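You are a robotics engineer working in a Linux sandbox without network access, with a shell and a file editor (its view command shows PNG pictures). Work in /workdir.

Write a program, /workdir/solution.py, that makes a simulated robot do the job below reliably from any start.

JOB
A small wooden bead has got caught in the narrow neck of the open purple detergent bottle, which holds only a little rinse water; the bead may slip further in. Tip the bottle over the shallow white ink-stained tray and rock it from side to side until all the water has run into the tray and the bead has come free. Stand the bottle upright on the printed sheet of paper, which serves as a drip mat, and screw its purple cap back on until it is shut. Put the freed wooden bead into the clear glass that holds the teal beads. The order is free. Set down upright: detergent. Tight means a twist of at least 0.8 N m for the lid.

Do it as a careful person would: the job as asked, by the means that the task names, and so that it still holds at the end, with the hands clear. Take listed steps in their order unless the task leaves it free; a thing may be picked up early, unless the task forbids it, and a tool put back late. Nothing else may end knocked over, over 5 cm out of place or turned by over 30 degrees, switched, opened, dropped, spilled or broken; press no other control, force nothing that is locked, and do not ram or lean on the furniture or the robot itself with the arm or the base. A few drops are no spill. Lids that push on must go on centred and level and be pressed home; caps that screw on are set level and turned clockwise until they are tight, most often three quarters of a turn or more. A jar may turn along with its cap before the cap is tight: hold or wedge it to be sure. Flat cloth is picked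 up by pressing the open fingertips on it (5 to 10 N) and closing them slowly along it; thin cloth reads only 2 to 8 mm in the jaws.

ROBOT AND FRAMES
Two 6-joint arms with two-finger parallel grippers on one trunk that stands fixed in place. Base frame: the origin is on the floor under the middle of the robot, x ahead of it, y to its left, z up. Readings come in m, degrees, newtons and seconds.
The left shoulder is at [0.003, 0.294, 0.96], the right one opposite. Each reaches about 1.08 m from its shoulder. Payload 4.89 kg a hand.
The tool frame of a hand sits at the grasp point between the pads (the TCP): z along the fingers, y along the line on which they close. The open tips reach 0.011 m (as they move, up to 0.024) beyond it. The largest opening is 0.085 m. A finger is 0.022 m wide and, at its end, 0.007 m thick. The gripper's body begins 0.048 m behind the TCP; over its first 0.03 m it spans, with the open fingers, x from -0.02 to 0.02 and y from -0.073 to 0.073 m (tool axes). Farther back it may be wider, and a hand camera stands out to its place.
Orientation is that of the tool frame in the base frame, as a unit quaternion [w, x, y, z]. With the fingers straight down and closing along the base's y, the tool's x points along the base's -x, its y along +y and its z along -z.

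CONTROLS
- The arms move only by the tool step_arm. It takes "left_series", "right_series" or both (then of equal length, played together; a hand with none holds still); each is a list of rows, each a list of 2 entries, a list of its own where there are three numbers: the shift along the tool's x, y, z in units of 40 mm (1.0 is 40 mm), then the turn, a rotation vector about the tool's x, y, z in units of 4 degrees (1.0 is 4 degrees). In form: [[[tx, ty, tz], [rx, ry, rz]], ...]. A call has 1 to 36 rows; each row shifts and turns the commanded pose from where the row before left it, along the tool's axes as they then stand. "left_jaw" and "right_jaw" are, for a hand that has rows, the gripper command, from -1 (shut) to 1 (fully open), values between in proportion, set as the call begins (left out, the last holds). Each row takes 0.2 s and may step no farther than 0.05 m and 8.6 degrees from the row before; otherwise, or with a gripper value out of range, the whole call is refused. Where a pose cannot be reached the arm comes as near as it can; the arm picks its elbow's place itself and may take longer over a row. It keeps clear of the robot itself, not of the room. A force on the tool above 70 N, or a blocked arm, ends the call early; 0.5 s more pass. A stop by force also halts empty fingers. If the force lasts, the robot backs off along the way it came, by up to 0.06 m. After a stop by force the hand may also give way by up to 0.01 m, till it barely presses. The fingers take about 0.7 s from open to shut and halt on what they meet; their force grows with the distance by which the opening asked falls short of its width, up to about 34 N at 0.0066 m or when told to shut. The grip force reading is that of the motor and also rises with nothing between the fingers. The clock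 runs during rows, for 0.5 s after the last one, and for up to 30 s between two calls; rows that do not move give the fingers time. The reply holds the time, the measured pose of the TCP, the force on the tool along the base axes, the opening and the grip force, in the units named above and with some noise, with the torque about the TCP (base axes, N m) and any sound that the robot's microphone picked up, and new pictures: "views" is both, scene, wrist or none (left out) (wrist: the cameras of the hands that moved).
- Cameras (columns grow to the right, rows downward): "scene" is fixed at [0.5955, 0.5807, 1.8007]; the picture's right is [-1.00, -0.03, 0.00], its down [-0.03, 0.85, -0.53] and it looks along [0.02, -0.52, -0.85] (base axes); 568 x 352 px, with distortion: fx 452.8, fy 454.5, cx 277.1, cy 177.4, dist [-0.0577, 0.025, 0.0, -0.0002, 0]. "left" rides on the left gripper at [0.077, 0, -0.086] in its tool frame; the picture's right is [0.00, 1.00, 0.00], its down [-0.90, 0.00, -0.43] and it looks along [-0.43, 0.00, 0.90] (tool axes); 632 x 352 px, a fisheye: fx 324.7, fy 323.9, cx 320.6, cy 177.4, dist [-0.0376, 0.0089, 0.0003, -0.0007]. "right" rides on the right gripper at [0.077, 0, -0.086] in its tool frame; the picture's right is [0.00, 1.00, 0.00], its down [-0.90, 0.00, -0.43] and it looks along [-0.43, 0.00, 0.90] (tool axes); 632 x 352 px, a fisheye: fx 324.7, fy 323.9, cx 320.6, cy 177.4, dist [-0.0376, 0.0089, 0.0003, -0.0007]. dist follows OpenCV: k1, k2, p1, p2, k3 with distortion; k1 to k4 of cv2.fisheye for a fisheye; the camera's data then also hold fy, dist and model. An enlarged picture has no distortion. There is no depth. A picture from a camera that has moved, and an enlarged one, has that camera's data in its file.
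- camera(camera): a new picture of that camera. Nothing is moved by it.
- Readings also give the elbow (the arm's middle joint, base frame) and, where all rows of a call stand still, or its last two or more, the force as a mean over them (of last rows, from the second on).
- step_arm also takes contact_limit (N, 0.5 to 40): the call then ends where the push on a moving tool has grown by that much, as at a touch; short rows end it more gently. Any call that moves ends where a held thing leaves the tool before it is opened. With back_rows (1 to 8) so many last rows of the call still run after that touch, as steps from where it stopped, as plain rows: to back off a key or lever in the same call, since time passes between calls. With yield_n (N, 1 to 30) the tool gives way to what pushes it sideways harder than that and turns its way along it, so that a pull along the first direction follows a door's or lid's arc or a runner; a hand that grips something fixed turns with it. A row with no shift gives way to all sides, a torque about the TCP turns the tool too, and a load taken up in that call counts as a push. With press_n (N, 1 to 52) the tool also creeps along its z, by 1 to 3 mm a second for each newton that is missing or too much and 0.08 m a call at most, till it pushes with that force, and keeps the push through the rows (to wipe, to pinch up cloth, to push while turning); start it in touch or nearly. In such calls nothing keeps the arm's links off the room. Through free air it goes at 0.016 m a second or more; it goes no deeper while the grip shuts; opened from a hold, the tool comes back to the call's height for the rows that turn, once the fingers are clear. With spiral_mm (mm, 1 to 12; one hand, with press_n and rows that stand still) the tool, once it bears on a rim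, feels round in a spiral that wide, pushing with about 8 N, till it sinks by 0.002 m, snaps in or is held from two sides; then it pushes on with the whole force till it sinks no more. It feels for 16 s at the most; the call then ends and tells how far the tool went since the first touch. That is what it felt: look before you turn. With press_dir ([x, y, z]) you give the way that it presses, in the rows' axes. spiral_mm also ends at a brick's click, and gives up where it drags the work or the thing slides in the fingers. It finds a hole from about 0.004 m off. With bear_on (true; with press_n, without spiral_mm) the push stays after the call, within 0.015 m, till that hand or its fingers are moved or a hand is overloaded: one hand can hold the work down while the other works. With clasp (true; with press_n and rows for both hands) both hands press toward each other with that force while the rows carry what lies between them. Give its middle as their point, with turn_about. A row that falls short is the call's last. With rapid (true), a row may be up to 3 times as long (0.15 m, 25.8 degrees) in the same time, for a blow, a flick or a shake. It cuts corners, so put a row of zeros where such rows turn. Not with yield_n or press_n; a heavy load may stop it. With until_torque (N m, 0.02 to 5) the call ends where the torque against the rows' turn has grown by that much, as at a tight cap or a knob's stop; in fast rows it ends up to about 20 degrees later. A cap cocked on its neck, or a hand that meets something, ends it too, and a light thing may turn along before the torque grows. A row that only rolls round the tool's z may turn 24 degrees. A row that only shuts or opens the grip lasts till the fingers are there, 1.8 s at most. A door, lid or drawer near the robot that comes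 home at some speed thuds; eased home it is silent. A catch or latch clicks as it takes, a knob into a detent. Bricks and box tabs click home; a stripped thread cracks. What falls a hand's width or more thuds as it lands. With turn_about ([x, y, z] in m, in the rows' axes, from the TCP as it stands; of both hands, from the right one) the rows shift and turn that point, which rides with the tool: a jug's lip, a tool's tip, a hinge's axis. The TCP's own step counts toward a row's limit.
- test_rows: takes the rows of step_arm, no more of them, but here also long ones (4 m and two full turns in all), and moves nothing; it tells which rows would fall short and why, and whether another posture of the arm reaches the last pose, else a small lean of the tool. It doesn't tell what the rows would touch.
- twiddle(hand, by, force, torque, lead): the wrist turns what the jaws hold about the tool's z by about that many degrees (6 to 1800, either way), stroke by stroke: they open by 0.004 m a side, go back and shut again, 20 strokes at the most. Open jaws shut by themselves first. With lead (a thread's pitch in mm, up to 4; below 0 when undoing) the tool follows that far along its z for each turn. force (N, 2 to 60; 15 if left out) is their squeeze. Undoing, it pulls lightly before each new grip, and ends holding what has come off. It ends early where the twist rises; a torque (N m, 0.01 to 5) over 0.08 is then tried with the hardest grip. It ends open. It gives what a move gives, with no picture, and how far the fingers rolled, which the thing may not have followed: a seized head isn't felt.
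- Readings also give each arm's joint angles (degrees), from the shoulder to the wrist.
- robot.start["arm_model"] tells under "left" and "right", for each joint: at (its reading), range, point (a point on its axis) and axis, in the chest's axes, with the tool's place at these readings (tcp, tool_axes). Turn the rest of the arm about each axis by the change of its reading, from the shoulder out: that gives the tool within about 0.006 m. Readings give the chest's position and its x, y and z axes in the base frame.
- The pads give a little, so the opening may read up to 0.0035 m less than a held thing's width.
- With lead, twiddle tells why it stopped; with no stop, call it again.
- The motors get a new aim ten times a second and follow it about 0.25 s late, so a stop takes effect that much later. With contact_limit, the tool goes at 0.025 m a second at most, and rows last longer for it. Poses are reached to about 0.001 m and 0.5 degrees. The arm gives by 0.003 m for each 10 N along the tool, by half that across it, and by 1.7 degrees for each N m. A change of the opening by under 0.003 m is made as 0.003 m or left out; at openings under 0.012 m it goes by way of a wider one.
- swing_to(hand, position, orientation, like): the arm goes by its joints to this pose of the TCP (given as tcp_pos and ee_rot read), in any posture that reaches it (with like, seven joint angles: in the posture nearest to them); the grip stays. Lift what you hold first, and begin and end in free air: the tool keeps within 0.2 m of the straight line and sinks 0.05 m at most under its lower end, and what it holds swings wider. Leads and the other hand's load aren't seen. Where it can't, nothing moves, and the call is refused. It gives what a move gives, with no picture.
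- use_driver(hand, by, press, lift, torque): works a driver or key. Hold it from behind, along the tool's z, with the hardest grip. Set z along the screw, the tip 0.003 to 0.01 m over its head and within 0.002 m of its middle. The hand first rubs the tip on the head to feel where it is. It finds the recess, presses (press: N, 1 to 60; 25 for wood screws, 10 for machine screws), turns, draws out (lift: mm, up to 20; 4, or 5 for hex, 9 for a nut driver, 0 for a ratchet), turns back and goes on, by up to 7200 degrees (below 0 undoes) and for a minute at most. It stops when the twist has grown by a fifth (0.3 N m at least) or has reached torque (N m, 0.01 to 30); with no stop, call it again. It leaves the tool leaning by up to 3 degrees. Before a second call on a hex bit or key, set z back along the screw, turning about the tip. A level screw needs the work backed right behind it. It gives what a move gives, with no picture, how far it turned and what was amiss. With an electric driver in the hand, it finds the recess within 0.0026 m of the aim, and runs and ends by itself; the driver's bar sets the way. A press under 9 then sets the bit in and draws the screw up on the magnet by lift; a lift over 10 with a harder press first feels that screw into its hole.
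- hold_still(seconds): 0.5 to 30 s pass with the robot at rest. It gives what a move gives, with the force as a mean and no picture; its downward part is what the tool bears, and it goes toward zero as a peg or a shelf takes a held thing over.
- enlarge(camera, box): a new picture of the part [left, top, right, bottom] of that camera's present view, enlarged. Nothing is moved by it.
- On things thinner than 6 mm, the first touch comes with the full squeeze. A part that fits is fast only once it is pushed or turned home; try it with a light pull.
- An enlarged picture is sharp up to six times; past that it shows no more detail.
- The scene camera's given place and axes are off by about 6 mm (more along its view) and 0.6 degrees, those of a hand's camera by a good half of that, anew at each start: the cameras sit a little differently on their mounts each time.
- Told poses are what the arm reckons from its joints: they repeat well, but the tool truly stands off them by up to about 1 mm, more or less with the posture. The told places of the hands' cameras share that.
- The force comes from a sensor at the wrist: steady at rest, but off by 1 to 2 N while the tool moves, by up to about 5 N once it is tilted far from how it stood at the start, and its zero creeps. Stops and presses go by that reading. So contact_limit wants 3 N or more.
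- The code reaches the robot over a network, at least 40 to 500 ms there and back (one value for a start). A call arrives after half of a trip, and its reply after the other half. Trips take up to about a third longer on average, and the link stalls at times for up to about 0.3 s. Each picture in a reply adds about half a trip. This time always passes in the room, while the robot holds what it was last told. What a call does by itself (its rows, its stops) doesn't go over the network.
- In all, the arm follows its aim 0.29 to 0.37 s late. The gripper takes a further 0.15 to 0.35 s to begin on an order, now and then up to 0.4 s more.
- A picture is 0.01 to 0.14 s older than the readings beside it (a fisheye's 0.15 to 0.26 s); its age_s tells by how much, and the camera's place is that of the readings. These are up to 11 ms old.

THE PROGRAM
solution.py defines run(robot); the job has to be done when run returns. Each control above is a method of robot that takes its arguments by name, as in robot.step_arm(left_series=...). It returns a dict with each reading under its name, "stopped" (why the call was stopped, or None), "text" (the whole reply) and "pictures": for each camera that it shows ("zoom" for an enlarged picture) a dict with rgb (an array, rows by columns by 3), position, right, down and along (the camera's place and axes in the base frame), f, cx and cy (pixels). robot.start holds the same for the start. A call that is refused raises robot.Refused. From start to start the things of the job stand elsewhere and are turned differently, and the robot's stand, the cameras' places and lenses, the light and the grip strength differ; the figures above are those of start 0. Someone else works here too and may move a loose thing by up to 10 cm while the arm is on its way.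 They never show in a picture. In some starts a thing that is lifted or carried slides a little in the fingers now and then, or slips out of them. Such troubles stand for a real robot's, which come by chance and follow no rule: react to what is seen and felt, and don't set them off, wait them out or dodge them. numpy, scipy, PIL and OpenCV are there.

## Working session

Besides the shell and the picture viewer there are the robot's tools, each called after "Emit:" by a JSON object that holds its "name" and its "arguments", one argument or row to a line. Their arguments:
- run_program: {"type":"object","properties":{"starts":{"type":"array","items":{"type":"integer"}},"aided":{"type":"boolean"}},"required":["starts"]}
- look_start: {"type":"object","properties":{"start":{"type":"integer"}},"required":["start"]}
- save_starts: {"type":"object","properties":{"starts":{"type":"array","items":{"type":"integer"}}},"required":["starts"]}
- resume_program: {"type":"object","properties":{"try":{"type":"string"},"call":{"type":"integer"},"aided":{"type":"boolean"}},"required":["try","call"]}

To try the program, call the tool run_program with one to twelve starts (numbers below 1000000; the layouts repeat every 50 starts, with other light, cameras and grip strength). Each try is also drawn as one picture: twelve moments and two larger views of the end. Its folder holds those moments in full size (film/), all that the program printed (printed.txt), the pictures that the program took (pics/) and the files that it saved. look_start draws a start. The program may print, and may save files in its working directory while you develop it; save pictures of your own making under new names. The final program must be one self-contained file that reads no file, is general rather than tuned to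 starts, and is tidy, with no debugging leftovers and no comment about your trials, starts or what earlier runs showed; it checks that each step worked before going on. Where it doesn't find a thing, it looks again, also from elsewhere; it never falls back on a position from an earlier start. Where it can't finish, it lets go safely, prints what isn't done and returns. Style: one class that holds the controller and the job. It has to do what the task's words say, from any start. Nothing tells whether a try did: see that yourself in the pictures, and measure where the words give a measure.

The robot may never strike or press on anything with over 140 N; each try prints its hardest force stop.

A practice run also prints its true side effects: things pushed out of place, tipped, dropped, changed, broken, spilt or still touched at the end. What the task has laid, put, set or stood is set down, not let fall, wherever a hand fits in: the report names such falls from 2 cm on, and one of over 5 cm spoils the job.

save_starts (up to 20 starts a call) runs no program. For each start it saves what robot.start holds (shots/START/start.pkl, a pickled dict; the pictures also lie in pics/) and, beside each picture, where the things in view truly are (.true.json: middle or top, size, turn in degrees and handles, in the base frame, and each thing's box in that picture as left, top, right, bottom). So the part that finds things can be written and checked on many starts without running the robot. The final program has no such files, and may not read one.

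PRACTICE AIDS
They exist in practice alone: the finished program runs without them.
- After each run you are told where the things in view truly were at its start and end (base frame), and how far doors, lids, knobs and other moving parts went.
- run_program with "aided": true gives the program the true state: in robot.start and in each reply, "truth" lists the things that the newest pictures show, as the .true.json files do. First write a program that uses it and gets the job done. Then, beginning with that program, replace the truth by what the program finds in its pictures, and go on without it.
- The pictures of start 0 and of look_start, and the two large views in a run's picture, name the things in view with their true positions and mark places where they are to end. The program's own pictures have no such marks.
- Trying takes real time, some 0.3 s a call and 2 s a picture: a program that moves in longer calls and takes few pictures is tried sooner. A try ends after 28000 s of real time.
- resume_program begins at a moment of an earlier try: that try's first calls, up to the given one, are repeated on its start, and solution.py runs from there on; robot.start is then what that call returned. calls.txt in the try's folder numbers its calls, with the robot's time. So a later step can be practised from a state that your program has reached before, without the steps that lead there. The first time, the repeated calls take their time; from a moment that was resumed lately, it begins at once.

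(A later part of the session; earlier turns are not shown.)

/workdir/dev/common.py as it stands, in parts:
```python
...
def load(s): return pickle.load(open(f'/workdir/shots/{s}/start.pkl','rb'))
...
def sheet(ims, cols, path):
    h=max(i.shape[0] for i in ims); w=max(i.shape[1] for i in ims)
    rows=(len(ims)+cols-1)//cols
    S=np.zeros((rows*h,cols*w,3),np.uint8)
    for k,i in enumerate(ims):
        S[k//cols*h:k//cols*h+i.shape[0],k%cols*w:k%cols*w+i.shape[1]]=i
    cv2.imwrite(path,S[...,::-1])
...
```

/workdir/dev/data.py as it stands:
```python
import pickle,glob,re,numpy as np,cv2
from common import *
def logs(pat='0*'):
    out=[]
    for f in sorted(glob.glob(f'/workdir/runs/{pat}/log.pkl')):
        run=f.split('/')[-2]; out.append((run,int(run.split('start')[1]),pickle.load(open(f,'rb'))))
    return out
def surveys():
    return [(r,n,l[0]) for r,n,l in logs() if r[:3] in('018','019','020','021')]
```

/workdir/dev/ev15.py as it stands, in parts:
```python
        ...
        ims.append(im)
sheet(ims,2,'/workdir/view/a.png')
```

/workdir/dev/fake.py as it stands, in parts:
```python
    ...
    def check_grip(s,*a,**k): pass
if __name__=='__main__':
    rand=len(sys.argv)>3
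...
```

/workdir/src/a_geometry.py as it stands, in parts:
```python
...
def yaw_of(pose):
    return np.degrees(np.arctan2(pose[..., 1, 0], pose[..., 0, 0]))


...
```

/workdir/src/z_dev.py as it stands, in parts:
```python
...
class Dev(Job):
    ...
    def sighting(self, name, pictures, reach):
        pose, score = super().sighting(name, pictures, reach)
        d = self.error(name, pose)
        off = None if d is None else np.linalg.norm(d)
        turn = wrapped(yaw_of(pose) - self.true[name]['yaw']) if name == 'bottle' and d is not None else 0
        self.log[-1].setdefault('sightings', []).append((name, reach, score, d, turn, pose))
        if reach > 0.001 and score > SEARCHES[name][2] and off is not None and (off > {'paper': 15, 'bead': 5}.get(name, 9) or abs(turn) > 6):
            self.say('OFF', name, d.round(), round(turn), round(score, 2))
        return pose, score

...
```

Emit:
{"name": "run_program", "arguments": {
  "starts": [7,11,14,21,16,17,19,20,22,23,27,39],
  "aided": true
}}

```text
start 7: the program ran to its end; ended at 681 s after 256 calls; force stops 0; side effects: detergent tipped; picture: runs/022_start7/film.png
truly, at the start (base frame, m): laundry detergent middle [0.882, -0.009, 0.881], turned 45.0 degrees; mixing tray middle [0.754, 0.378, 0.748], turned -8.0 degrees; paper sheet middle [1.047, -0.177, 0.74], its own corners [[0.87, -0.187, 0.74], [1.012, -0.35, 0.74], [1.223, -0.167, 0.74], [1.081, -0.004, 0.74]], 100% lying open; wooden bead middle [0.875, -0.016, 0.99], turned -46.0 degrees; bead jar middle [0.549, 0.309, 0.786], turned -26.0 degrees
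truly, at the end (base frame, m): laundry detergent middle [0.807, -0.571, 0.046], turned 48.0 degrees; mixing tray middle [0.754, 0.378, 0.748], turned -8.0 degrees; paper sheet middle [1.048, -0.178, 0.74], its own corners [[0.872, -0.19, 0.74], [1.016, -0.352, 0.74], [1.224, -0.166, 0.74], [1.081, -0.005, 0.74]], 100% lying open; wooden bead middle [0.81, 0.389, 0.752], turned 2.0 degrees; bead jar middle [0.549, 0.309, 0.786], turned -26.0 degrees
[4 7s] MISS paper 0.41
[47 130s] TEXT ['heard: thud']
Trouble in screwing the cap on: could not pick up the cap.
[126 332s] TEXT ['stopped in row 10 (left hand): it sank and bears again, or is held from two sides; the commanded pose is now the measured one']
[126 332s] seat True 0.2493 calls 5
[134 348s] MOVED bottle right [-0.  5. -2.] tilt 0
[136 350s] MOVED bottle right [-1.  5. -3.] tilt 1
[138 352s] MOVED bottle right [-1.  4. -3.] tilt 1
[140 354s] MOVED bottle right [-0.  4. -2.] tilt 1
[142 357s] MOVED bottle right [-0.  5. -5.] tilt 2
[144 359s] MOVED bottle right [-1.  4. -4.] tilt 2
[146 361s] MOVED bottle right [-1.  6. -7.] tilt 3
[147 362s] MOVED bottle right [ 0.  3. -3.] tilt 4
[148 363s] MOVED bottle right [-0.  1. -4.] tilt 4
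[153 369s] MOVED bottle right [-0.  4. -4.] tilt 6
[156 372s] MOVED bottle right [-1.  4. -5.] tilt 6
[161 378s] tight True -165 1.08
[170 406s] GRIP right bottle kept [ 7. 83.  2.]
[175 422s] GRIP right bottle kept [ 5. 83.  3.]
[179 433s] MOVED bottle None [-67. -59.   8.] tilt 2
[181 433s] MISS bottle 0.4
Trouble in standing the bottle on the paper: the bottle does not stand on the paper.
[183 447s] MOVED bottle None [-403.  -87.  268.] tilt 23
[185 453s] MISS bottle 0
[187 458s] MISS bottle 0
[190 469s] MISS bottle 0
[192 473s] MISS bottle 0
[194 477s] MISS bottle 0
[196 481s] MISS bottle 0
[197 488s] MOVED bottle None [  9.  36. -51.] tilt 27
[198 488s] MOVED bottle None [-4. 23. -5.] tilt 45
[198 488s] MISS bottle 0
[199 496s] TEXT ['heard: thud, thud']
[199 496s] MOVED bottle None [  225.  -188. -1058.] tilt 90
[200 496s] MISS bottle 0
[202 502s] MISS bottle 0
[204 506s] MISS bottle 0
Trouble in standing the bottle on the paper: the bottle is nowhere to be seen.
[208 520s] MISS bottle 0
[211 535s] MISS bottle 0
[214 550s] MISS bottle 0
[216 556s] MISS bottle 0
[219 566s] MISS bottle 0
[222 580s] MISS bottle 0
[224 584s] MISS bottle 0
[226 590s] MISS bottle 0
[228 593s] MISS bottle 0
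[231 605s] MISS bottle 0
Trouble in standing the bottle on the paper: the bottle is nowhere to be seen.
[235 618s] MISS bottle 0
[238 634s] MISS bottle 0
[240 638s] MISS bottle 0
[242 641s] MISS bottle 0
[244 645s] MISS bottle 0
[246 650s] MISS bottle 0
[248 656s] MISS bottle 0
[250 661s] MISS bottle 0
[252 668s] MISS bottle 0
[254 673s] MISS bottle 0
Trouble in standing the bottle on the paper: the bottle is nowhere to be seen.
Not done: standing the bottle on the paper; putting the bead into the glass; taking the hands away.

start 11: the program ran to its end; ended at 561 s after 242 calls; force stops 0; side effects: none; picture: runs/022_start11/film.png
truly, at the start (base frame, m): laundry detergent middle [0.906, 0.036, 0.881], turned 121.0 degrees; mixing tray middle [0.523, 0.19, 0.748], turned 116.0 degrees; paper sheet middle [1.011, -0.212, 0.74], its own corners [[0.835, -0.222, 0.74], [0.977, -0.385, 0.74], [1.187, -0.202, 0.74], [1.046, -0.039, 0.74]], 100% lying open; wooden bead middle [0.911, 0.027, 0.99], turned 31.0 degrees; bead jar middle [0.491, 0.386, 0.786], turned 20.0 degrees
truly, at the end (base frame, m): laundry detergent middle [1.008, -0.22, 0.882], turned -139.0 degrees; mixing tray middle [0.522, 0.191, 0.748], turned 117.0 degrees; paper sheet middle [1.013, -0.222, 0.74], its own corners [[0.838, -0.25, 0.74], [0.995, -0.398, 0.74], [1.187, -0.195, 0.74], [1.03, -0.047, 0.74]], 100% lying open; wooden bead middle [0.49, 0.394, 0.767], turned -40.0 degrees; bead jar middle [0.491, 0.386, 0.786], turned 20.0 degrees
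[98 275s] TEXT ['stopped in row 10 (left hand): it sank and bears again, or is held from two sides; the commanded pose is now the measured one']
[98 275s] seat True 0.2489 calls 5
[111 296s] MOVED bottle right [-1.  7. -3.] tilt 0
[113 298s] MOVED bottle right [-1.  5. -3.] tilt 1
[115 300s] MOVED bottle right [-1.  4. -3.] tilt 1
[117 302s] MOVED bottle right [-1.  6. -5.] tilt 2
[119 305s] MOVED bottle right [-0.  5. -6.] tilt 3
[121 307s] MOVED bottle right [-1.  4. -5.] tilt 3
[123 309s] MOVED bottle right [-1.  3. -7.] tilt 4
[125 311s] tight True -160 1.02
[126 314s] TEXT ["left hand out of reach, approached as far as the arm can: row 1 (row 1: the arm can't take that pose from this posture; short by 0"]
[131 322s] GRIP right bottle kept [ 1. 64.  1.]
[135 336s] OFF paper [-22. -15.   0.] 0 0.52
[136 336s] GRIP right bottle kept [-0. 63.  2.]
[139 344s] MOVED paper None [  1. -11.   0.] tilt None
Trouble in standing the bottle on the paper: the bottle does not stand on the paper.
[174 423s] roll bead [ 0.039 -0.038  0.013]
[184 443s] roll bead [ 0.039 -0.037  0.013]
[194 462s] roll bead [ 0.039 -0.038  0.013]
[204 482s] roll bead [ 0.039 -0.038  0.013]

start 14: the program ran to its end; ended at 571 s after 219 calls; force stops 0; side effects: none; picture: runs/022_start14/film.png
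truly, at the start (base frame, m): laundry detergent middle [0.834, 0.071, 0.881], turned 153.0 degrees; mixing tray middle [0.447, 0.257, 0.748], turned 24.0 degrees; paper sheet middle [1.011, -0.212, 0.74], its own corners [[0.835, -0.222, 0.74], [0.977, -0.385, 0.74], [1.187, -0.202, 0.74], [1.046, -0.039, 0.74]], 100% lying open; wooden bead middle [0.843, 0.066, 0.99], turned 63.0 degrees; bead jar middle [0.591, 0.335, 0.786], turned 126.0 degrees
truly, at the end (base frame, m): laundry detergent middle [0.782, 0.038, 0.881], turned 164.0 degrees; mixing tray middle [0.447, 0.257, 0.748], turned 24.0 degrees; paper sheet middle [1.011, -0.212, 0.74], its own corners [[0.835, -0.222, 0.74], [0.977, -0.385, 0.74], [1.187, -0.202, 0.74], [1.046, -0.039, 0.74]], 100% lying open; wooden bead middle [0.414, 0.248, 0.752], turned 107.0 degrees; bead jar middle [0.591, 0.335, 0.786], turned 126.0 degrees
[4 6s] OFF paper [-533.  456.    0.] 0 0.47
[107 279s] TEXT ['stopped in row 10 (left hand): it sank and bears again, or is held from two sides; the commanded pose is now the measured one']
[107 279s] seat True 0.2492 calls 5
[117 296s] MOVED bottle right [-1.  6. -3.] tilt 1
[119 299s] MOVED bottle right [-0.  4. -2.] tilt 1
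[121 301s] MOVED bottle right [-0.  5. -2.] tilt 1
[123 303s] MOVED bottle right [-1.  4. -4.] tilt 1
[125 305s] MOVED bottle right [-0.  4. -3.] tilt 1
[127 307s] MOVED bottle right [-0.  4. -3.] tilt 2
[129 309s] MOVED bottle right [-0.  3. -4.] tilt 2
[131 312s] MOVED bottle right [-1.  3. -4.] tilt 2
[132 313s] MOVED bottle right [-1.  3. -4.] tilt 3
[134 315s] MOVED bottle right [-0.  3. -4.] tilt 3
[136 317s] MOVED bottle right [ 0.  4. -6.] tilt 4
[140 322s] tight False -166 1.0
[141 330s] MOVED bottle right [ -1. -14.  13.] tilt 4
[142 338s] MOVED bottle right [ 3.  5. -5.] tilt 2
[143 340s] MOVED bottle right [-0.  3. -3.] tilt 3
[143 340s] MOVED cap left [-4.  0. -2.] tilt 8
Trouble in screwing the cap on: the left arm was stopped (stopped in row 5 (left hand): the force on the tool changed by as much as was asked; the commanded pose now lies on the row's line, as far along as the tool got).
[151 370s] GRIP right bottle kept [12. 67. -1.]
Trouble in screwing the cap on: the bottle's handle is out of reach.
[195 488s] OFF bottle [1. 1. 0.] -6 0.68
Trouble in screwing the cap on: the bottle's handle is out of reach.
[213 545s] OFF bottle [1. 1. 1.] -7 0.67
Trouble in screwing the cap on: the bottle's handle is out of reach.
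Not done: screwing the cap on; standing the bottle on the paper; putting the bead into the glass; taking the hands away.

start 21: the program ran to its end; ended at 514 s after 194 calls; force stops 0; side effects: none; picture: runs/022_start21/film.png
truly, at the start (base frame, m): laundry detergent middle [0.827, -0.08, 0.881], turned -97.0 degrees; mixing tray middle [0.836, 0.187, 0.748], turned -71.0 degrees; paper sheet middle [1.011, -0.212, 0.74], its own corners [[0.835, -0.222, 0.74], [0.977, -0.385, 0.74], [1.187, -0.202, 0.74], [1.046, -0.039, 0.74]], 100% lying open; wooden bead middle [0.829, -0.07, 0.99], turned 173.0 degrees; bead jar middle [0.583, 0.378, 0.786], turned -27.0 degrees
truly, at the end (base frame, m): laundry detergent middle [0.999, -0.24, 0.882], turned -129.0 degrees; mixing tray middle [0.836, 0.187, 0.748], turned -71.0 degrees; paper sheet middle [1.023, -0.224, 0.74], its own corners [[0.847, -0.236, 0.74], [0.99, -0.397, 0.74], [1.199, -0.211, 0.74], [1.055, -0.05, 0.74]], 100% lying open; wooden bead middle [0.592, 0.378, 0.767], turned -33.0 degrees; bead jar middle [0.583, 0.378, 0.786], turned -27.0 degrees
[17 53s] MOVED bottle left [16. -1. 14.] tilt 2
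[18 53s] GRIP left bottle  [ 5. -1. 18.]
[47 133s] MOVED bottle right [ 3. -4. -0.] tilt 111
[57 178s] GRIP right bottle  [-1. -1.  6.]
[89 266s] GRIP left cap kept [ 1.  0. -1.]
[92 277s] TEXT ['stopped in row 10 (left hand): it sank and bears again, or is held from two sides; the commanded pose is now the measured one']
[92 277s] seat True 0.2494 calls 5
[99 293s] MOVED bottle right [-0.  4. -2.] tilt 0
[102 297s] MOVED bottle right [-0.  5. -2.] tilt 0
[104 300s] MOVED bottle right [-0.  6. -2.] tilt 1
[107 304s] MOVED bottle right [-1.  6. -3.] tilt 1
[109 307s] MOVED bottle right [-1.  5. -3.] tilt 1
[111 309s] MOVED bottle right [ 0.  4. -4.] tilt 2
[113 312s] MOVED bottle right [-1.  5. -5.] tilt 3
[114 313s] MOVED bottle right [ 0.  2. -4.] tilt 4
[115 315s] MOVED bottle right [-1.  3. -3.] tilt 4
[116 316s] MOVED bottle right [-0.  2. -4.] tilt 4
[128 333s] tight True -164 1.04
[134 345s] GRIP right bottle kept [28. 69.  4.]
[139 364s] GRIP right bottle kept [ 2. 74.  4.]
[142 373s] MOVED paper None [ 11. -12.   0.] tilt None
[145 376s] OFF paper [-21. -10.   0.] 0 0.55
Trouble in standing the bottle on the paper: the bottle does not stand on the paper.
[160 424s] OFF paper [-22. -17.   0.] 0 0.55
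[164 436s] OFF paper [-22. -55.   0.] 0 0.5

start 16: the program ran to its end; ended at 536 s after 197 calls; force stops 0; side effects: detergent tipped; picture: runs/022_start16/film.png
truly, at the start (base frame, m): laundry detergent middle [0.804, -0.118, 0.881], turned 110.0 degrees; mixing tray middle [0.728, 0.14, 0.748], turned 127.0 degrees; paper sheet middle [1.011, -0.212, 0.74], its own corners [[0.835, -0.222, 0.74], [0.977, -0.385, 0.74], [1.187, -0.202, 0.74], [1.046, -0.039, 0.74]], 100% lying open; wooden bead middle [0.807, -0.127, 0.99], turned 20.0 degrees; bead jar middle [0.646, 0.333, 0.786], turned 20.0 degrees
truly, at the end (base frame, m): laundry detergent middle [0.399, -0.485, 0.046], turned 162.0 degrees; mixing tray middle [0.727, 0.139, 0.748], turned 127.0 degrees; paper sheet middle [1.011, -0.212, 0.74], its own corners [[0.835, -0.222, 0.74], [0.977, -0.385, 0.74], [1.187, -0.202, 0.74], [1.046, -0.039, 0.74]], 100% lying open; wooden bead middle [0.808, 0.233, 0.748], turned 127.0 degrees; bead jar middle [0.646, 0.333, 0.786], turned 20.0 degrees
[17 48s] MOVED bottle left [ 9. -2. 14.] tilt 0
[19 52s] GRIP left bottle  [17. -2. 10.]
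[40 109s] MOVED bottle right [-27.  34. -12.] tilt 9
[42 109s] GRIP right bottle kept [ 2. 37. 29.]
[45 118s] GRIP right bottle kept [-10.  38. -26.]
[50 135s] GRIP right bottle kept [ -9.  13. -45.]
[57 172s] GRIP right bottle kept [ 2. 36. 30.]
[58 181s] MOVED bottle right [7. 6. 1.] tilt 1
[59 181s] GRIP right bottle kept [-29.  31.  23.]
[119 322s] GRIP left cap kept [ 1. -1. -0.]
[135 356s] MOVED bottle right [-1.  5. -2.] tilt 1
[138 360s] MOVED bottle right [-1.  5. -3.] tilt 1
[138 360s] MOVED cap left [-5.  0.  1.] tilt 1
[143 367s] MOVED bottle right [ 1.  4. -1.] tilt 2
[147 372s] tight False -166 0.93
[148 376s] TEXT ['stopped in row 12 (left hand): the held thing left the tool; the commanded pose is now the measured one']
[148 376s] MOVED bottle right [-1.  5. -9.] tilt 3
[148 376s] MOVED cap left [-25.  -4.   2.] tilt 3
Trouble in screwing the cap on: the left arm was stopped (stopped in row 12 (left hand): the held thing left the tool; the commanded pose is now the measured one).
[151 383s] MOVED cap None [14.  0. -1.] tilt 0
[164 432s] MOVED cap None [ 1. -1. 20.] tilt 0
[165 440s] MOVED bottle left [36. 36.  3.] tilt 20
[165 440s] MOVED cap None [ 280. -227.  -15.] tilt 20
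Trouble in screwing the cap on: the left arm was stopped (fell short).
[166 440s] GRIP left bottle kept [ 42. -18.  21.]
[167 443s] MOVED bottle left [-3.  7. -3.] tilt 20
[167 443s] MOVED cap None [0. 6. 1.] tilt 20
Trouble in screwing the cap on: the left arm was stopped (fell short).
[168 443s] GRIP left bottle kept [ 45. -22.  20.]
[169 446s] MOVED bottle left [-10.   1. -13.] tilt 22
[169 446s] MOVED cap None [  7. -12.  -2.] tilt 22
[171 450s] MOVED cap None [-27.   3.   2.] tilt 17
[172 453s] TEXT ['heard: thud, thud, thud']
[172 453s] MOVED bottle None [-347. -494. -847.] tilt 90
[176 468s] MISS bottle 0
[178 473s] MISS bottle 0
[181 487s] MISS bottle 0
[183 494s] MISS bottle 0
[185 499s] MISS bottle 0
[187 504s] MISS bottle 0
[189 510s] MISS bottle 0
[191 518s] MISS bottle 0
[193 526s] MISS bottle 0
[195 530s] MISS bottle 0
Trouble in screwing the cap on: the bottle is nowhere to be seen.
Not done: screwing the cap on; standing the bottle on the paper; putting the bead into the glass; taking the hands away.

start 17: the program ran to its end; ended at 526 s after 201 calls; force stops 0; side effects: detergent is still touched; picture: runs/022_start17/film.png
truly, at the start (base frame, m): laundry detergent middle [0.854, -0.116, 0.881], turned -134.0 degrees; mixing tray middle [0.665, 0.366, 0.748], turned -100.0 degrees; paper sheet middle [1.011, -0.212, 0.74], its own corners [[0.835, -0.222, 0.74], [0.977, -0.385, 0.74], [1.187, -0.202, 0.74], [1.046, -0.039, 0.74]], 100% lying open; wooden bead middle [0.861, -0.109, 0.99], turned 136.0 degrees; bead jar middle [0.463, 0.411, 0.786], turned 127.0 degrees
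truly, at the end (base frame, m): laundry detergent middle [0.576, -0.414, 1.116], turned 121.0 degrees; mixing tray middle [0.665, 0.366, 0.748], turned -100.0 degrees; paper sheet middle [1.017, -0.215, 0.74], its own corners [[0.841, -0.229, 0.74], [0.987, -0.388, 0.74], [1.193, -0.2, 0.74], [1.047, -0.041, 0.74]], 100% lying open; wooden bead middle [0.632, 0.364, 0.753], turned -10.0 degrees; bead jar middle [0.463, 0.411, 0.786], turned 127.0 degrees; lid middle [0.614, -0.443, 1.232], turned -70.0 degrees
18. 21.  0.] 0 0.39
[35 95s] MOVED bottle right [ 1. -5.  1.] tilt 136
[75 220s] GRIP left cap kept [ 2. -2. -1.]
[78 236s] TEXT ['stopped in row 10 (left hand): it sank and bears again, or is held from two sides; the commanded pose is now the measured one']
[78 236s] seat True 0.2495 calls 5
[86 251s] MOVED bottle right [-0.  4. -2.] tilt 0
[88 253s] MOVED bottle right [-0.  5. -1.] tilt 0
[90 255s] MOVED bottle right [-0.  5. -3.] tilt 0
[92 258s] MOVED bottle right [-1.  4. -2.] tilt 0
[95 261s] MOVED bottle right [-1.  5. -3.] tilt 1
[97 263s] MOVED bottle right [-1.  4. -4.] tilt 1
[99 265s] MOVED bottle right [ 0.  5. -5.] tilt 2
[100 267s] MOVED bottle right [-1.  3. -3.] tilt 2
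[101 268s] MOVED bottle right [-0.  2. -3.] tilt 2
[103 270s] MOVED bottle right [-1.  3. -6.] tilt 3
[107 274s] MOVED bottle right [-1.  3. -3.] tilt 5
[110 278s] MOVED bottle right [-1.  3. -4.] tilt 5
[114 282s] tight True -167 1.15
[120 296s] GRIP right bottle kept [27. 76.  3.]
[123 305s] GRIP right bottle kept [-12.  80.   2.]
[126 313s] MOVED paper None [ 6. -3.  0.] tilt None
[127 316s] MOVED bottle None [-56. -71.   8.] tilt 2
[129 316s] MISS bottle 0.38
Trouble in standing the bottle on the paper: the bottle does not stand on the paper.
[131 328s] MOVED bottle None [-404.  -49.  265.] tilt 23
[133 334s] MOVED bottle None [ -1.  10. -27.] tilt 24
[133 334s] MISS bottle 0
[134 339s] MOVED bottle None [ -1.  19. -14.] tilt 22
[135 339s] MISS bottle 0
[138 350s] MISS bottle 0
[140 355s] MISS bottle 0
[142 359s] MISS bottle 0
[144 367s] MISS bottle 0
[146 371s] MISS bottle 0
[148 374s] MISS bottle 0
[150 379s] MISS bottle 0
[152 382s] MISS bottle 0
Trouble in standing the bottle on the paper: the bottle is nowhere to be seen.
[156 396s] MISS bottle 0
[159 411s] MISS bottle 0
[161 414s] MISS bottle 0
[163 419s] MISS bottle 0
[165 423s] MISS bottle 0
[167 429s] MISS bottle 0
[169 435s] MISS bottle 0
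[171 439s] MISS bottle 0
[173 443s] MISS bottle 0
[176 453s] MISS bottle 0
Trouble in standing the bottle on the paper: the bottle is nowhere to be seen.
[180 466s] MISS bottle 0
[183 481s] MISS bottle 0
[185 484s] MISS bottle 0
[187 487s] MISS bottle 0
[189 494s] MISS bottle 0
[191 501s] MISS bottle 0
[193 506s] MISS bottle 0
[195 511s] MISS bottle 0
[197 516s] MISS bottle 0
[199 519s] MISS bottle 0
Trouble in standing the bottle on the paper: the bottle is nowhere to be seen.
Not done: standing the bottle on the paper; putting the bead into the glass; taking the hands away.

start 19: the program ran to its end; ended at 598 s after 276 calls; force stops 0; side effects: none; picture: runs/022_start19/film.png
truly, at the start (base frame, m): laundry detergent middle [0.969, 0.04, 0.881], turned 27.0 degrees; mixing tray middle [0.677, 0.222, 0.748], turned -63.0 degrees; paper sheet middle [1.011, -0.212, 0.74], its own corners [[0.835, -0.222, 0.74], [0.977, -0.385, 0.74], [1.187, -0.202, 0.74], [1.046, -0.039, 0.74]], 100% lying open; wooden bead middle [0.961, 0.036, 0.99], turned -63.0 degrees; bead jar middle [0.487, 0.292, 0.786], turned -25.0 degrees
truly, at the end (base frame, m): laundry detergent middle [1.021, -0.23, 0.882], turned -131.0 degrees; mixing tray middle [0.677, 0.221, 0.748], turned -63.0 degrees; paper sheet middle [1.018, -0.228, 0.74], its own corners [[0.843, -0.247, 0.74], [0.993, -0.403, 0.74], [1.194, -0.21, 0.74], [1.044, -0.054, 0.74]], 100% lying open; wooden bead middle [0.485, 0.283, 0.766], turned -67.0 degrees; bead jar middle [0.487, 0.292, 0.786], turned -25.0 degrees
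[44 112s] MOVED bottle right [-3. -4. -0.] tilt 71
[59 170s] MOVED bottle right [-7. -2. -4.] tilt 5
Trouble in screwing the cap on: could not pick up the cap.
Trouble in screwing the cap on: could not pick up the cap.
[165 374s] MOVED bottle right [-1.  4. -2.] tilt 1
[167 376s] MOVED bottle right [-1.  6. -1.] tilt 2
[169 378s] MOVED bottle right [ 0.  5. -3.] tilt 2
[171 380s] MOVED bottle right [-0.  5. -3.] tilt 2
[173 382s] MOVED bottle right [-1.  5. -4.] tilt 3
[175 384s] MOVED bottle right [-0.  4. -2.] tilt 3
[176 385s] MOVED bottle right [-1.  3. -3.] tilt 3
[178 388s] MOVED bottle right [-1.  4. -5.] tilt 4
[180 390s] MOVED bottle right [-0.  5. -6.] tilt 5
[182 392s] MOVED bottle right [-1.  4. -5.] tilt 5
[183 393s] MOVED bottle right [-1.  3. -3.] tilt 5
[185 395s] MOVED bottle right [-1.  3. -6.] tilt 6
[189 400s] tight True -165 1.25
[190 403s] TEXT ["left hand out of reach, approached as far as the arm can: row 1 (row 1: the arm can't take that pose from this posture; short by 0"]
[195 413s] GRIP right bottle kept [-55.  54.   1.]
[197 423s] MOVED bottle right [-4. -4.  1.] tilt 5
[200 429s] GRIP right bottle kept [ 4. 77.  6.]
[203 437s] MOVED paper None [  9. -16.   0.] tilt None
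Trouble in standing the bottle on the paper: the bottle does not stand on the paper.
[249 540s] roll bead [ 0.043 -0.029  0.013]

start 20: the program ran to its end; ended at 608 s after 248 calls; force stops 0; side effects: detergent is still touched; picture: runs/022_start20/film.png
truly, at the start (base frame, m): laundry detergent middle [0.913, 0.105, 0.881], turned 87.0 degrees; mixing tray middle [0.566, 0.117, 0.748], turned -128.0 degrees; paper sheet middle [1.011, -0.212, 0.74], its own corners [[0.835, -0.222, 0.74], [0.977, -0.385, 0.74], [1.187, -0.202, 0.74], [1.046, -0.039, 0.74]], 100% lying open; wooden bead middle [0.912, 0.095, 0.99], turned -3.0 degrees; bead jar middle [0.611, 0.355, 0.786], turned 77.0 degrees
truly, at the end (base frame, m): laundry detergent middle [0.573, -0.413, 1.118], turned 125.0 degrees; mixing tray middle [0.566, 0.117, 0.748], turned -128.0 degrees; paper sheet middle [1.013, -0.214, 0.74], its own corners [[0.837, -0.227, 0.74], [0.982, -0.388, 0.74], [1.189, -0.201, 0.74], [1.045, -0.041, 0.74]], 100% lying open; wooden bead middle [0.555, 0.057, 0.753], turned 45.0 degrees; bead jar middle [0.611, 0.355, 0.786], turned 77.0 degrees; lid middle [0.618, -0.447, 1.229], turned -162.0 degrees
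[4 6s] OFF tray [-14.   8.   0.] 0 0.53
[4 6s] OFF glass [-9.  4.  0.] 0 0.75
[45 107s] OFF tray [26.  4.  0.] 0 0.42
Trouble in screwing the cap on: could not pick up the cap.
[123 297s] GRIP left cap kept [-0.  0. -0.]
[134 321s] MOVED bottle right [-0.  6. -2.] tilt 1
[135 322s] MOVED bottle right [-0.  4. -2.] tilt 1
[137 324s] MOVED bottle right [-1.  5. -3.] tilt 2
[139 326s] MOVED bottle right [ 1.  5. -2.] tilt 2
[141 328s] MOVED bottle right [-1.  5. -3.] tilt 2
[143 331s] MOVED bottle right [-1.  4. -4.] tilt 3
[145 333s] MOVED bottle right [-1.  4. -4.] tilt 4
[147 335s] MOVED bottle right [-0.  5. -5.] tilt 4
[149 337s] MOVED bottle right [-1.  5. -6.] tilt 5
[150 338s] MOVED bottle right [-1.  3. -3.] tilt 5
[152 340s] MOVED bottle right [-1.  4. -6.] tilt 6
[154 342s] MOVED bottle right [-1.  3. -7.] tilt 7
[157 346s] tight True -165 1.17
[158 348s] TEXT ["left hand out of reach, approached as far as the arm can: row 1 (row 1: the arm can't take that pose from this posture; short by 0"]
[163 360s] GRIP right bottle kept [26. 79.  3.]
[166 368s] GRIP right bottle kept [ 5. 82.  2.]
[170 378s] MOVED bottle None [-67. -61.   9.] tilt 2
[172 378s] MISS bottle 0.42
Trouble in standing the bottle on the paper: the bottle does not stand on the paper.
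[174 390s] MOVED bottle None [-369.  -46.  265.] tilt 23
[177 400s] MISS bottle 0
[180 414s] MISS bottle 0
[182 417s] MISS bottle 0
[184 422s] MISS bottle 0
[186 426s] MISS bottle 0
[187 433s] MOVED bottle None [ -5.  29. -41.] tilt 27
[188 433s] MISS bottle 0
[190 438s] MISS bottle 0
[192 442s] MISS bottle 0
[194 450s] MISS bottle 0
[196 453s] MISS bottle 0
Trouble in standing the bottle on the paper: the bottle is nowhere to be seen.
[202 473s] MISS bottle 0
[205 488s] MISS bottle 0
[207 491s] MISS bottle 0
[209 496s] MISS bottle 0
[211 500s] MISS bottle 0
[213 506s] MISS bottle 0
[215 511s] MISS bottle 0
[217 517s] MISS bottle 0
[219 522s] MISS bottle 0
[221 526s] MISS bottle 0
Trouble in standing the bottle on the paper: the bottle is nowhere to be seen.
[226 542s] MISS bottle 0
[229 556s] MISS bottle 0
[231 560s] MISS bottle 0
[234 570s] MISS bottle 0
[236 574s] MISS bottle 0
[238 581s] MISS bottle 0
[240 586s] MISS bottle 0
[242 591s] MISS bottle 0
[244 596s] MISS bottle 0
[246 599s] MISS bottle 0
Trouble in standing the bottle on the paper: the bottle is nowhere to be seen.
Not done: standing the bottle on the paper; putting the bead into the glass; taking the hands away.

start 22: the program ran to its end; ended at 545 s after 227 calls; force stops 0; side effects: none; picture: runs/022_start22/film.png
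truly, at the start (base frame, m): laundry detergent middle [0.835, 0.17, 0.881], turned -146.0 degrees; mixing tray middle [0.559, 0.165, 0.748], turned -18.0 degrees; paper sheet middle [1.047, -0.177, 0.74], its own corners [[0.87, -0.187, 0.74], [1.012, -0.35, 0.74], [1.223, -0.167, 0.74], [1.081, -0.004, 0.74]], 100% lying open; wooden bead middle [0.843, 0.176, 0.99], turned 124.0 degrees; bead jar middle [0.566, 0.482, 0.786], turned 8.0 degrees
truly, at the end (base frame, m): laundry detergent middle [0.728, 0.302, 0.881], turned -136.0 degrees; mixing tray middle [0.559, 0.165, 0.748], turned -18.0 degrees; paper sheet middle [1.047, -0.177, 0.74], its own corners [[0.87, -0.187, 0.74], [1.012, -0.35, 0.74], [1.223, -0.167, 0.74], [1.081, -0.004, 0.74]], 100% lying open; wooden bead middle [0.539, 0.135, 0.753], turned 107.0 degrees; bead jar middle [0.566, 0.482, 0.786], turned 8.0 degrees; lid middle [0.728, 0.302, 1.007], turned -103.0 degrees
[4 6s] MISS paper 0.34
[94 236s] MOVED bottle right [-1.  4. -2.] tilt 0
[97 239s] MOVED bottle right [-0.  5. -2.] tilt 1
[101 244s] tight False -167 0.37
[102 247s] TEXT ['stopped in row 10 (left hand): the held thing left the tool; the commanded pose is now the measured one']
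[102 247s] MOVED bottle right [ 2.  7. -6.] tilt 5
[102 247s] MOVED cap left [-19.   3.  -2.] tilt 5
Trouble in screwing the cap on: the left arm was stopped (stopped in row 10 (left hand): the held thing left the tool; the commanded pose is now the measured one).
[105 254s] MOVED cap None [14. 13. -3.] tilt 0
[118 296s] MOVED cap None [ 1.  1. 19.] tilt 0
[119 301s] MOVED cap None [112. -83.   1.] tilt 0
[120 301s] GRIP left bottle  [-7. -1.  2.]
[121 303s] MOVED cap None [-3.  3. -2.] tilt 1
[122 306s] MOVED cap None [  1.   0. -18.] tilt 1
[123 308s] MOVED cap None [ 2. -4.  0.] tilt 0
[136 337s] MOVED cap None [ 0.  2. 19.] tilt 0
[137 339s] MOVED cap None [ 19. -30.   0.] tilt 0
[139 341s] MOVED cap None [ 9.  2. -3.] tilt 2
[140 343s] MOVED cap None [ -1.   0. -15.] tilt 1
[141 346s] MOVED cap None [-7. -3. -1.] tilt 0
[145 357s] MISS cap 0
[147 360s] OFF cap [  17. -167. -247.] 0 0.74
[149 365s] MISS cap 0
[151 368s] MISS cap 0
[153 371s] MISS cap 0
[155 374s] MISS cap 0.3
[157 378s] MISS cap 0
[159 382s] MISS cap 0
[161 388s] MISS cap 0
[163 395s] MISS cap 0
Trouble in screwing the cap on: the cap is nowhere to be seen.
[177 428s] MOVED cap None [ 0.  1. 19.] tilt 0
[178 431s] MOVED cap None [-55. 110.   0.] tilt 0
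[181 435s] MOVED cap None [  2.   0. -19.] tilt 0
[186 449s] MISS cap 0
[188 452s] MISS cap 0
[190 455s] MISS cap 0
[192 458s] MISS cap 0
[194 465s] OFF cap [  99. -244. -247.] 0 0.52
[196 470s] MISS cap 0
[198 475s] MISS cap 0.0
[200 478s] MISS cap 0
[202 484s] MISS cap 0
[204 488s] OFF cap [ 234.  -34. -247.] 0 0.53
Trouble in screwing the cap on: the cap is nowhere to be seen.
[218 519s] MOVED cap None [-1.  1. 19.] tilt 0
Trouble in screwing the cap on: no free place to stand the bottle.
[222 527s] MOVED cap None [  0.   1. -19.] tilt 1
Not done: screwing the cap on; standing the bottle on the paper; putting the bead into the glass; taking the hands away.

start 23: the program ran to its end; ended at 906 s after 372 calls; force stops 0; side effects: detergent tipped; picture: runs/022_start23/film.png
truly, at the start (base frame, m): laundry detergent middle [0.981, 0.027, 0.881], turned 49.0 degrees; mixing tray middle [0.718, 0.281, 0.748], turned 111.0 degrees; paper sheet middle [1.047, -0.247, 0.74], its own corners [[0.87, -0.258, 0.74], [1.012, -0.421, 0.74], [1.223, -0.237, 0.74], [1.081, -0.074, 0.74]], 100% lying open; wooden bead middle [0.975, 0.019, 0.99], turned -42.0 degrees; bead jar middle [0.544, 0.359, 0.786], turned -163.0 degrees
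truly, at the end (base frame, m): laundry detergent middle [0.657, -0.2, 0.046], turned 138.0 degrees; mixing tray middle [0.718, 0.281, 0.748], turned 111.0 degrees; paper sheet middle [1.053, -0.256, 0.74], its own corners [[0.877, -0.268, 0.74], [1.02, -0.429, 0.74], [1.228, -0.244, 0.74], [1.085, -0.082, 0.74]], 100% lying open; wooden bead middle [0.753, 0.274, 0.753], turned -14.0 degrees; bead jar middle [0.544, 0.359, 0.786], turned -163.0 degrees
49 620s] GRIP left cap kept [ 2. -1. -0.]
[259 643s] MOVED bottle right [-0.  4. -1.] tilt 1
[261 645s] MOVED bottle right [-1.  4. -2.] tilt 1
[263 647s] MOVED bottle right [ 0.  6. -3.] tilt 2
[266 651s] MOVED bottle right [-1.  6. -4.] tilt 3
[268 653s] MOVED bottle right [-1.  4. -3.] tilt 3
[270 655s] MOVED bottle right [-1.  4. -3.] tilt 3
[272 657s] MOVED bottle right [-0.  5. -5.] tilt 4
[273 658s] MOVED bottle right [-0.  2. -4.] tilt 5
[274 659s] MOVED bottle right [-1.  3. -3.] tilt 5
[276 662s] MOVED bottle right [-1.  3. -4.] tilt 5
[278 664s] MOVED bottle right [-1.  4. -6.] tilt 6
[280 666s] MOVED bottle right [-1.  3. -5.] tilt 7
[285 672s] tight True -167 1.38
[291 687s] GRIP right bottle kept [26. 77.  3.]
[295 696s] GRIP right bottle kept [ 4. 80.  3.]
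[298 704s] MOVED paper None [ 6. -9.  0.] tilt None
[299 707s] MOVED bottle None [-67. -61.   7.] tilt 2
[301 707s] MISS bottle 0.36
Trouble in standing the bottle on the paper: the bottle does not stand on the paper.
[303 719s] MOVED bottle None [-407.  -20.  267.] tilt 23
[305 726s] MISS bottle 0
[308 737s] MISS bottle 0
[310 742s] MISS bottle 0
[312 746s] MISS bottle 0
[314 752s] MISS bottle 0
[316 757s] MISS bottle 0
[318 760s] MISS bottle 0
[319 763s] MOVED bottle None [ -1.  38. -44.] tilt 33
[320 763s] MOVED bottle None [-1. -5.  1.] tilt 30
[320 763s] MISS bottle 0
[321 771s] MOVED bottle None [ 3. 11. -4.] tilt 35
[322 771s] MOVED bottle None [-3.  3. -1.] tilt 38
[322 771s] MISS bottle 0
[323 776s] MOVED bottle None [ 4.  4. -3.] tilt 37
[324 776s] MISS bottle 0
Trouble in standing the bottle on the paper: the bottle is nowhere to be seen.
[325 783s] TEXT ['heard: thud, thud']
[325 783s] MOVED bottle None [   78.   192. -1062.] tilt 90
[328 792s] MISS bottle 0
[330 794s] MISS bottle 0
[332 797s] MISS bottle 0
[334 804s] MISS bottle 0
[336 807s] MISS bottle 0
[338 813s] MISS bottle 0
[340 819s] MISS bottle 0
[342 822s] MISS bottle 0
[344 830s] MISS bottle 0
[346 836s] MISS bottle 0
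Trouble in standing the bottle on the paper: the bottle is nowhere to be seen.
[350 850s] MISS bottle 0
[353 861s] MISS bottle 0
[355 864s] MISS bottle 0
[357 869s] MISS bottle 0
[360 879s] MISS bottle 0
[362 884s] MISS bottle 0
[364 887s] MISS bottle 0
[366 891s] MISS bottle 0
[368 895s] MISS bottle 0
[370 898s] MISS bottle 0
Trouble in standing the bottle on the paper: the bottle is nowhere to be seen.
Not done: standing the bottle on the paper; putting the bead into the glass; taking the hands away.

start 27: the program ran to its end; ended at 1023 s after 403 calls; force stops 0; side effects: detergent is still touched; picture: runs/022_start27/film.png
truly, at the start (base frame, m): laundry detergent middle [0.923, 0.062, 0.881], turned -72.0 degrees; mixing tray middle [0.625, 0.39, 0.748], turned -108.0 degrees; paper sheet middle [1.011, -0.212, 0.74], its own corners [[0.835, -0.222, 0.74], [0.977, -0.385, 0.74], [1.187, -0.202, 0.74], [1.046, -0.039, 0.74]], 100% lying open; wooden bead middle [0.92, 0.072, 0.99], turned -163.0 degrees; bead jar middle [0.524, 0.248, 0.786], turned -102.0 degrees
truly, at the end (base frame, m): laundry detergent middle [0.576, -0.41, 1.114], turned 117.0 degrees; mixing tray middle [0.625, 0.39, 0.748], turned -108.0 degrees; paper sheet middle [1.016, -0.217, 0.74], its own corners [[0.84, -0.232, 0.74], [0.987, -0.391, 0.74], [1.191, -0.201, 0.74], [1.045, -0.043, 0.74]], 100% lying open; wooden bead middle [0.626, 0.346, 0.753], turned 170.0 degrees; bead jar middle [0.524, 0.248, 0.786], turned -102.0 degrees; lid middle [0.612, -0.449, 1.227], turned 59.0 degrees
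5
Trouble in screwing the cap on: the cap did not go on.
[203 529s] OFF bottle [0. 3. 1.] -7 0.5
Trouble in screwing the cap on: the bottle's handle is out of reach.
[272 687s] GRIP left cap kept [ 4. -2. -1.]
[275 702s] TEXT ['stopped in row 10 (left hand): it sank and bears again, or is held from two sides; the commanded pose is now the measured one']
[275 702s] seat True 0.2491 calls 5
[281 715s] MOVED bottle right [ 0.  4. -1.] tilt 0
[283 718s] MOVED bottle right [-0.  5. -1.] tilt 0
[285 720s] MOVED bottle right [-0.  5. -2.] tilt 0
[287 722s] MOVED bottle right [-0.  4. -2.] tilt 1
[289 724s] MOVED bottle right [-1.  4. -3.] tilt 1
[291 726s] MOVED bottle right [ 0.  5. -3.] tilt 2
[293 729s] MOVED bottle right [-0.  5. -6.] tilt 2
[294 730s] MOVED bottle right [-1.  3. -3.] tilt 3
[295 731s] MOVED bottle right [-0.  3. -3.] tilt 4
[302 738s] MOVED bottle right [ 1.  4. -4.] tilt 6
[305 742s] MOVED bottle right [-0.  2. -4.] tilt 6
[311 749s] tight True -167 1.28
[317 762s] GRIP right bottle kept [25. 78.  2.]
[320 770s] GRIP right bottle kept [ 5. 82.  3.]
[323 778s] MOVED paper None [ 5. -5.  0.] tilt None
[324 781s] MOVED bottle None [-68. -58.   8.] tilt 3
[326 781s] MISS bottle 0.41
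Trouble in standing the bottle on the paper: the bottle does not stand on the paper.
[328 793s] MOVED bottle None [-367.  -51.  265.] tilt 23
[331 802s] MISS bottle 0
[334 817s] MISS bottle 0
[336 821s] MISS bottle 0
[338 825s] MISS bottle 0
[340 829s] MISS bottle 0
[342 835s] MISS bottle 0
[344 839s] MISS bottle 0
[345 843s] MOVED bottle None [ -1.  33. -45.] tilt 25
[346 843s] MISS bottle 0
[348 850s] MISS bottle 0
[350 857s] MISS bottle 0
Trouble in standing the bottle on the paper: the bottle is nowhere to be seen.
[355 872s] MISS bottle 0
[358 887s] MISS bottle 0
[360 890s] MISS bottle 0
[362 895s] MISS bottle 0
[364 900s] MISS bottle 0
[366 906s] MISS bottle 0
[368 910s] MISS bottle 0
[370 915s] MISS bottle 0
[372 920s] MISS bottle 0
[374 923s] MISS bottle 0
Trouble in standing the bottle on the paper: the bottle is nowhere to be seen.
[379 941s] MISS bottle 0
[382 956s] MISS bottle 0
[385 970s] MISS bottle 0
[387 977s] MISS bottle 0
[389 982s] MISS bottle 0
[392 992s] MISS bottle 0
[394 997s] MISS bottle 0
[396 1001s] MISS bottle 0
[398 1008s] MISS bottle 0
[400 1011s] MISS bottle 0
Trouble in standing the bottle on the paper: the bottle is nowhere to be seen.
Not done: standing the bottle on the paper; putting the bead into the glass; taking the hands away.

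start 39: the program ran to its end; ended at 174 s after 60 calls; force stops 0; side effects: detergent is still touched; picture: runs/022_start39/film.png
truly, at the start (base frame, m): laundry detergent middle [0.933, 0.059, 0.881], turned 26.0 degrees; mixing tray middle [0.759, 0.247, 0.748], turned 158.0 degrees; paper sheet middle [1.011, -0.212, 0.74], its own corners [[0.835, -0.222, 0.74], [0.977, -0.385, 0.74], [1.187, -0.202, 0.74], [1.046, -0.039, 0.74]], 100% lying open; wooden bead middle [0.924, 0.055, 0.99], turned -64.0 degrees; bead jar middle [0.517, 0.268, 0.786], turned 137.0 degrees
truly, at the end (base frame, m): laundry detergent middle [0.764, 0.256, 1.059], turned -166.0 degrees; mixing tray middle [0.759, 0.247, 0.748], turned 158.0 degrees; paper sheet middle [1.011, -0.212, 0.74], its own corners [[0.835, -0.222, 0.74], [0.977, -0.385, 0.74], [1.187, -0.202, 0.74], [1.046, -0.039, 0.74]], 100% lying open; wooden bead middle [0.732, 0.252, 0.753], turned -74.0 degrees; bead jar middle [0.517, 0.268, 0.786], turned 137.0 degrees; keepsake box lid middle [0.82, 0.594, 0.828], turned -42.0 degrees; keepsake box middle [0.82, 0.594, 0.79], turned -42.0 degrees; lid middle [0.686, -0.021, 0.76], turned -45.0 degrees
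[19 58s] MOVED bottle left [ 4. -0.  5.] tilt 1
[38 96s] GRIP right bottle  [-1. -3.  7.]
[42 111s] GRIP right bottle  [-1. -3.  7.]
[45 117s] GRIP right bottle  [-5. -2.  9.]
[48 124s] GRIP right bottle  [-5.  4.  4.]
[53 140s] GRIP right bottle  [-6.  6.  0.]
[54 147s] MOVED bottle right [ 1. -4. -1.] tilt 137
[55 154s] MOVED bottle right [ 4. -3.  0.] tilt 161
[60 174s] GRIP right bottle  [-6. -2.  8.]
Trouble in emptying the bottle into the tray: no free place to stand the bottle.
Trouble in emptying the bottle into the tray: no free place to stand the bottle.
Trouble in emptying the bottle into the tray: no free place to stand the bottle.
Trouble in emptying the bottle into the tray: no free place to stand the bottle.
Not done: emptying the bottle into the tray; screwing the cap on; standing the bottle on the paper; putting the bead into the glass; taking the hands away.
```

```bash
cd /workdir/dev; cat > lk.py <<'E'
from vis import *
import sys
def looks(run): return pickle.load(open(glob.glob(f'/workdir/runs/{run}/looks.pkl')[0],'rb'))
def brief(run,a=0,b=999):
    for e in looks(run):
        if a<=e['count']<=b:
            print(e['count'],'%.0f'%e['now']['t'],''.join(h[0] for h in e['shots']),[(n,r,round(float(s),2),None if d is None else d.round().tolist(),None if P is None else round(float(yaw_of(P)))) for n,r,s,d,t,P in e.get('sightings',[])],[(h,n,None if d is None else d.round().tolist()) for h,n,d,g in e.get('grips',[])])
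def pics(run,counts,cols=2,scale=1):
    ims=[]
    for e in looks(run):
        if e['count'] in counts:
            for h,p in e['shots'].items():
                im=p['rgb'].copy(); cv2.putText(im,f"{run} {e['count']} {h}",(5,18),0,.6,(255,255,0),1); ims.append(cv2.resize(im,None,fx=scale,fy=scale,interpolation=cv2.INTER_AREA))
    sheet(ims,cols,'/workdir/view/a.png')
if __name__=='__main__': brief(sys.argv[1],*map(int,sys.argv[2:]))
E
python3 lk.py 022_start19 60 82 | cut -c1-200; python3 lk.py 022_start16 14 46 | cut -c1-250; sed -n 30,43p ../runs/022_start16/calls.txt | tr '\n' ';'
```

```text
60 170 r [] [('right', 'bottle', [-1.0, 0.0, 1.0])]
67 195 l [('bead', 0.13, 0.89, [-2.0, -0.0, 0.0], 0)] []
69 198 l [('cap', 0.13, 0.86, [-2.0, 1.0, -0.0], 3)] []
72 202 l [('cap', 0.13, 1.0, [-2.0, -1.0, -0.0], -22)] []
74 204 l [('cap', 0.13, 0.91, [-3.0, -1.0, -0.0], -1)] []
77 208 l [('cap', 0.13, 1.0, [-2.0, -1.0, -0.0], -11)] []
79 210 l [('cap', 0.13, 0.93, [-3.0, -1.0, -0.0], -2)] []
82 214 l [('cap', 0.13, 1.0, [-2.0, -1.0, -0.0], -14)] []
19 52 l [] [('left', 'bottle', [17.0, -2.0, 10.0])]
25 71 l [('bottle', 0.13, 0.9, [-0.0, 1.0, 0.0], -171), ('tray', 0.13, 0.44, [-2.0, 3.0, 0.0], 124), ('glass', 0.13, 0.61, [1.0, 1.0, 0.0], 0), ('cap', 0.13, 0.78, [1.0, 3.0, -0.0], -17)] []
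29 80 lr [('bottle', 0.13, 0.91, [-0.0, 1.0, 1.0], -171)] []
34 90 lr [('tray', 0.13, 0.44, [-2.0, 3.0, 0.0], 125), ('glass', 0.13, 0.61, [1.0, 1.0, 0.0], 0), ('cap', 0.13, 0.76, [1.0, 3.0, -0.0], -17)] [('right', 'bottle', [-1.0, 0.0, 1.0])]
36 94 r [] [('right', 'bottle', [-0.0, -1.0, 3.0])]
39 102 lr [('tray', 0.13, 0.72, [-5.0, -1.0, 0.0], 126)] [('right', 'bottle', [-0.0, -0.0, 3.0])]
42 109 lr [('tray', 0.13, 0.45, [-4.0, 1.0, 0.0], 127)] [('right', 'bottle', [2.0, 37.0, 29.0])]
45 118 lr [('tray', 0.13, 0.72, [-4.0, -0.0, 0.0], 126)] [('right', 'bottle', [-10.0, 38.0, -26.0])]
30 84.3 s step_arm;31 87.1 s step_arm;32 89.9 s step_arm;33 90.3 s camera;34 90.9 s camera;35 94.4 s step_arm;36 94.7 s camera;37 102.4 s step_arm;38 102.9 s camera;39 103.5 s camera;40 109.4 s step_arm;41 109.7 s camera;42 110.3 s camera;43 117.5 s step_arm;
```

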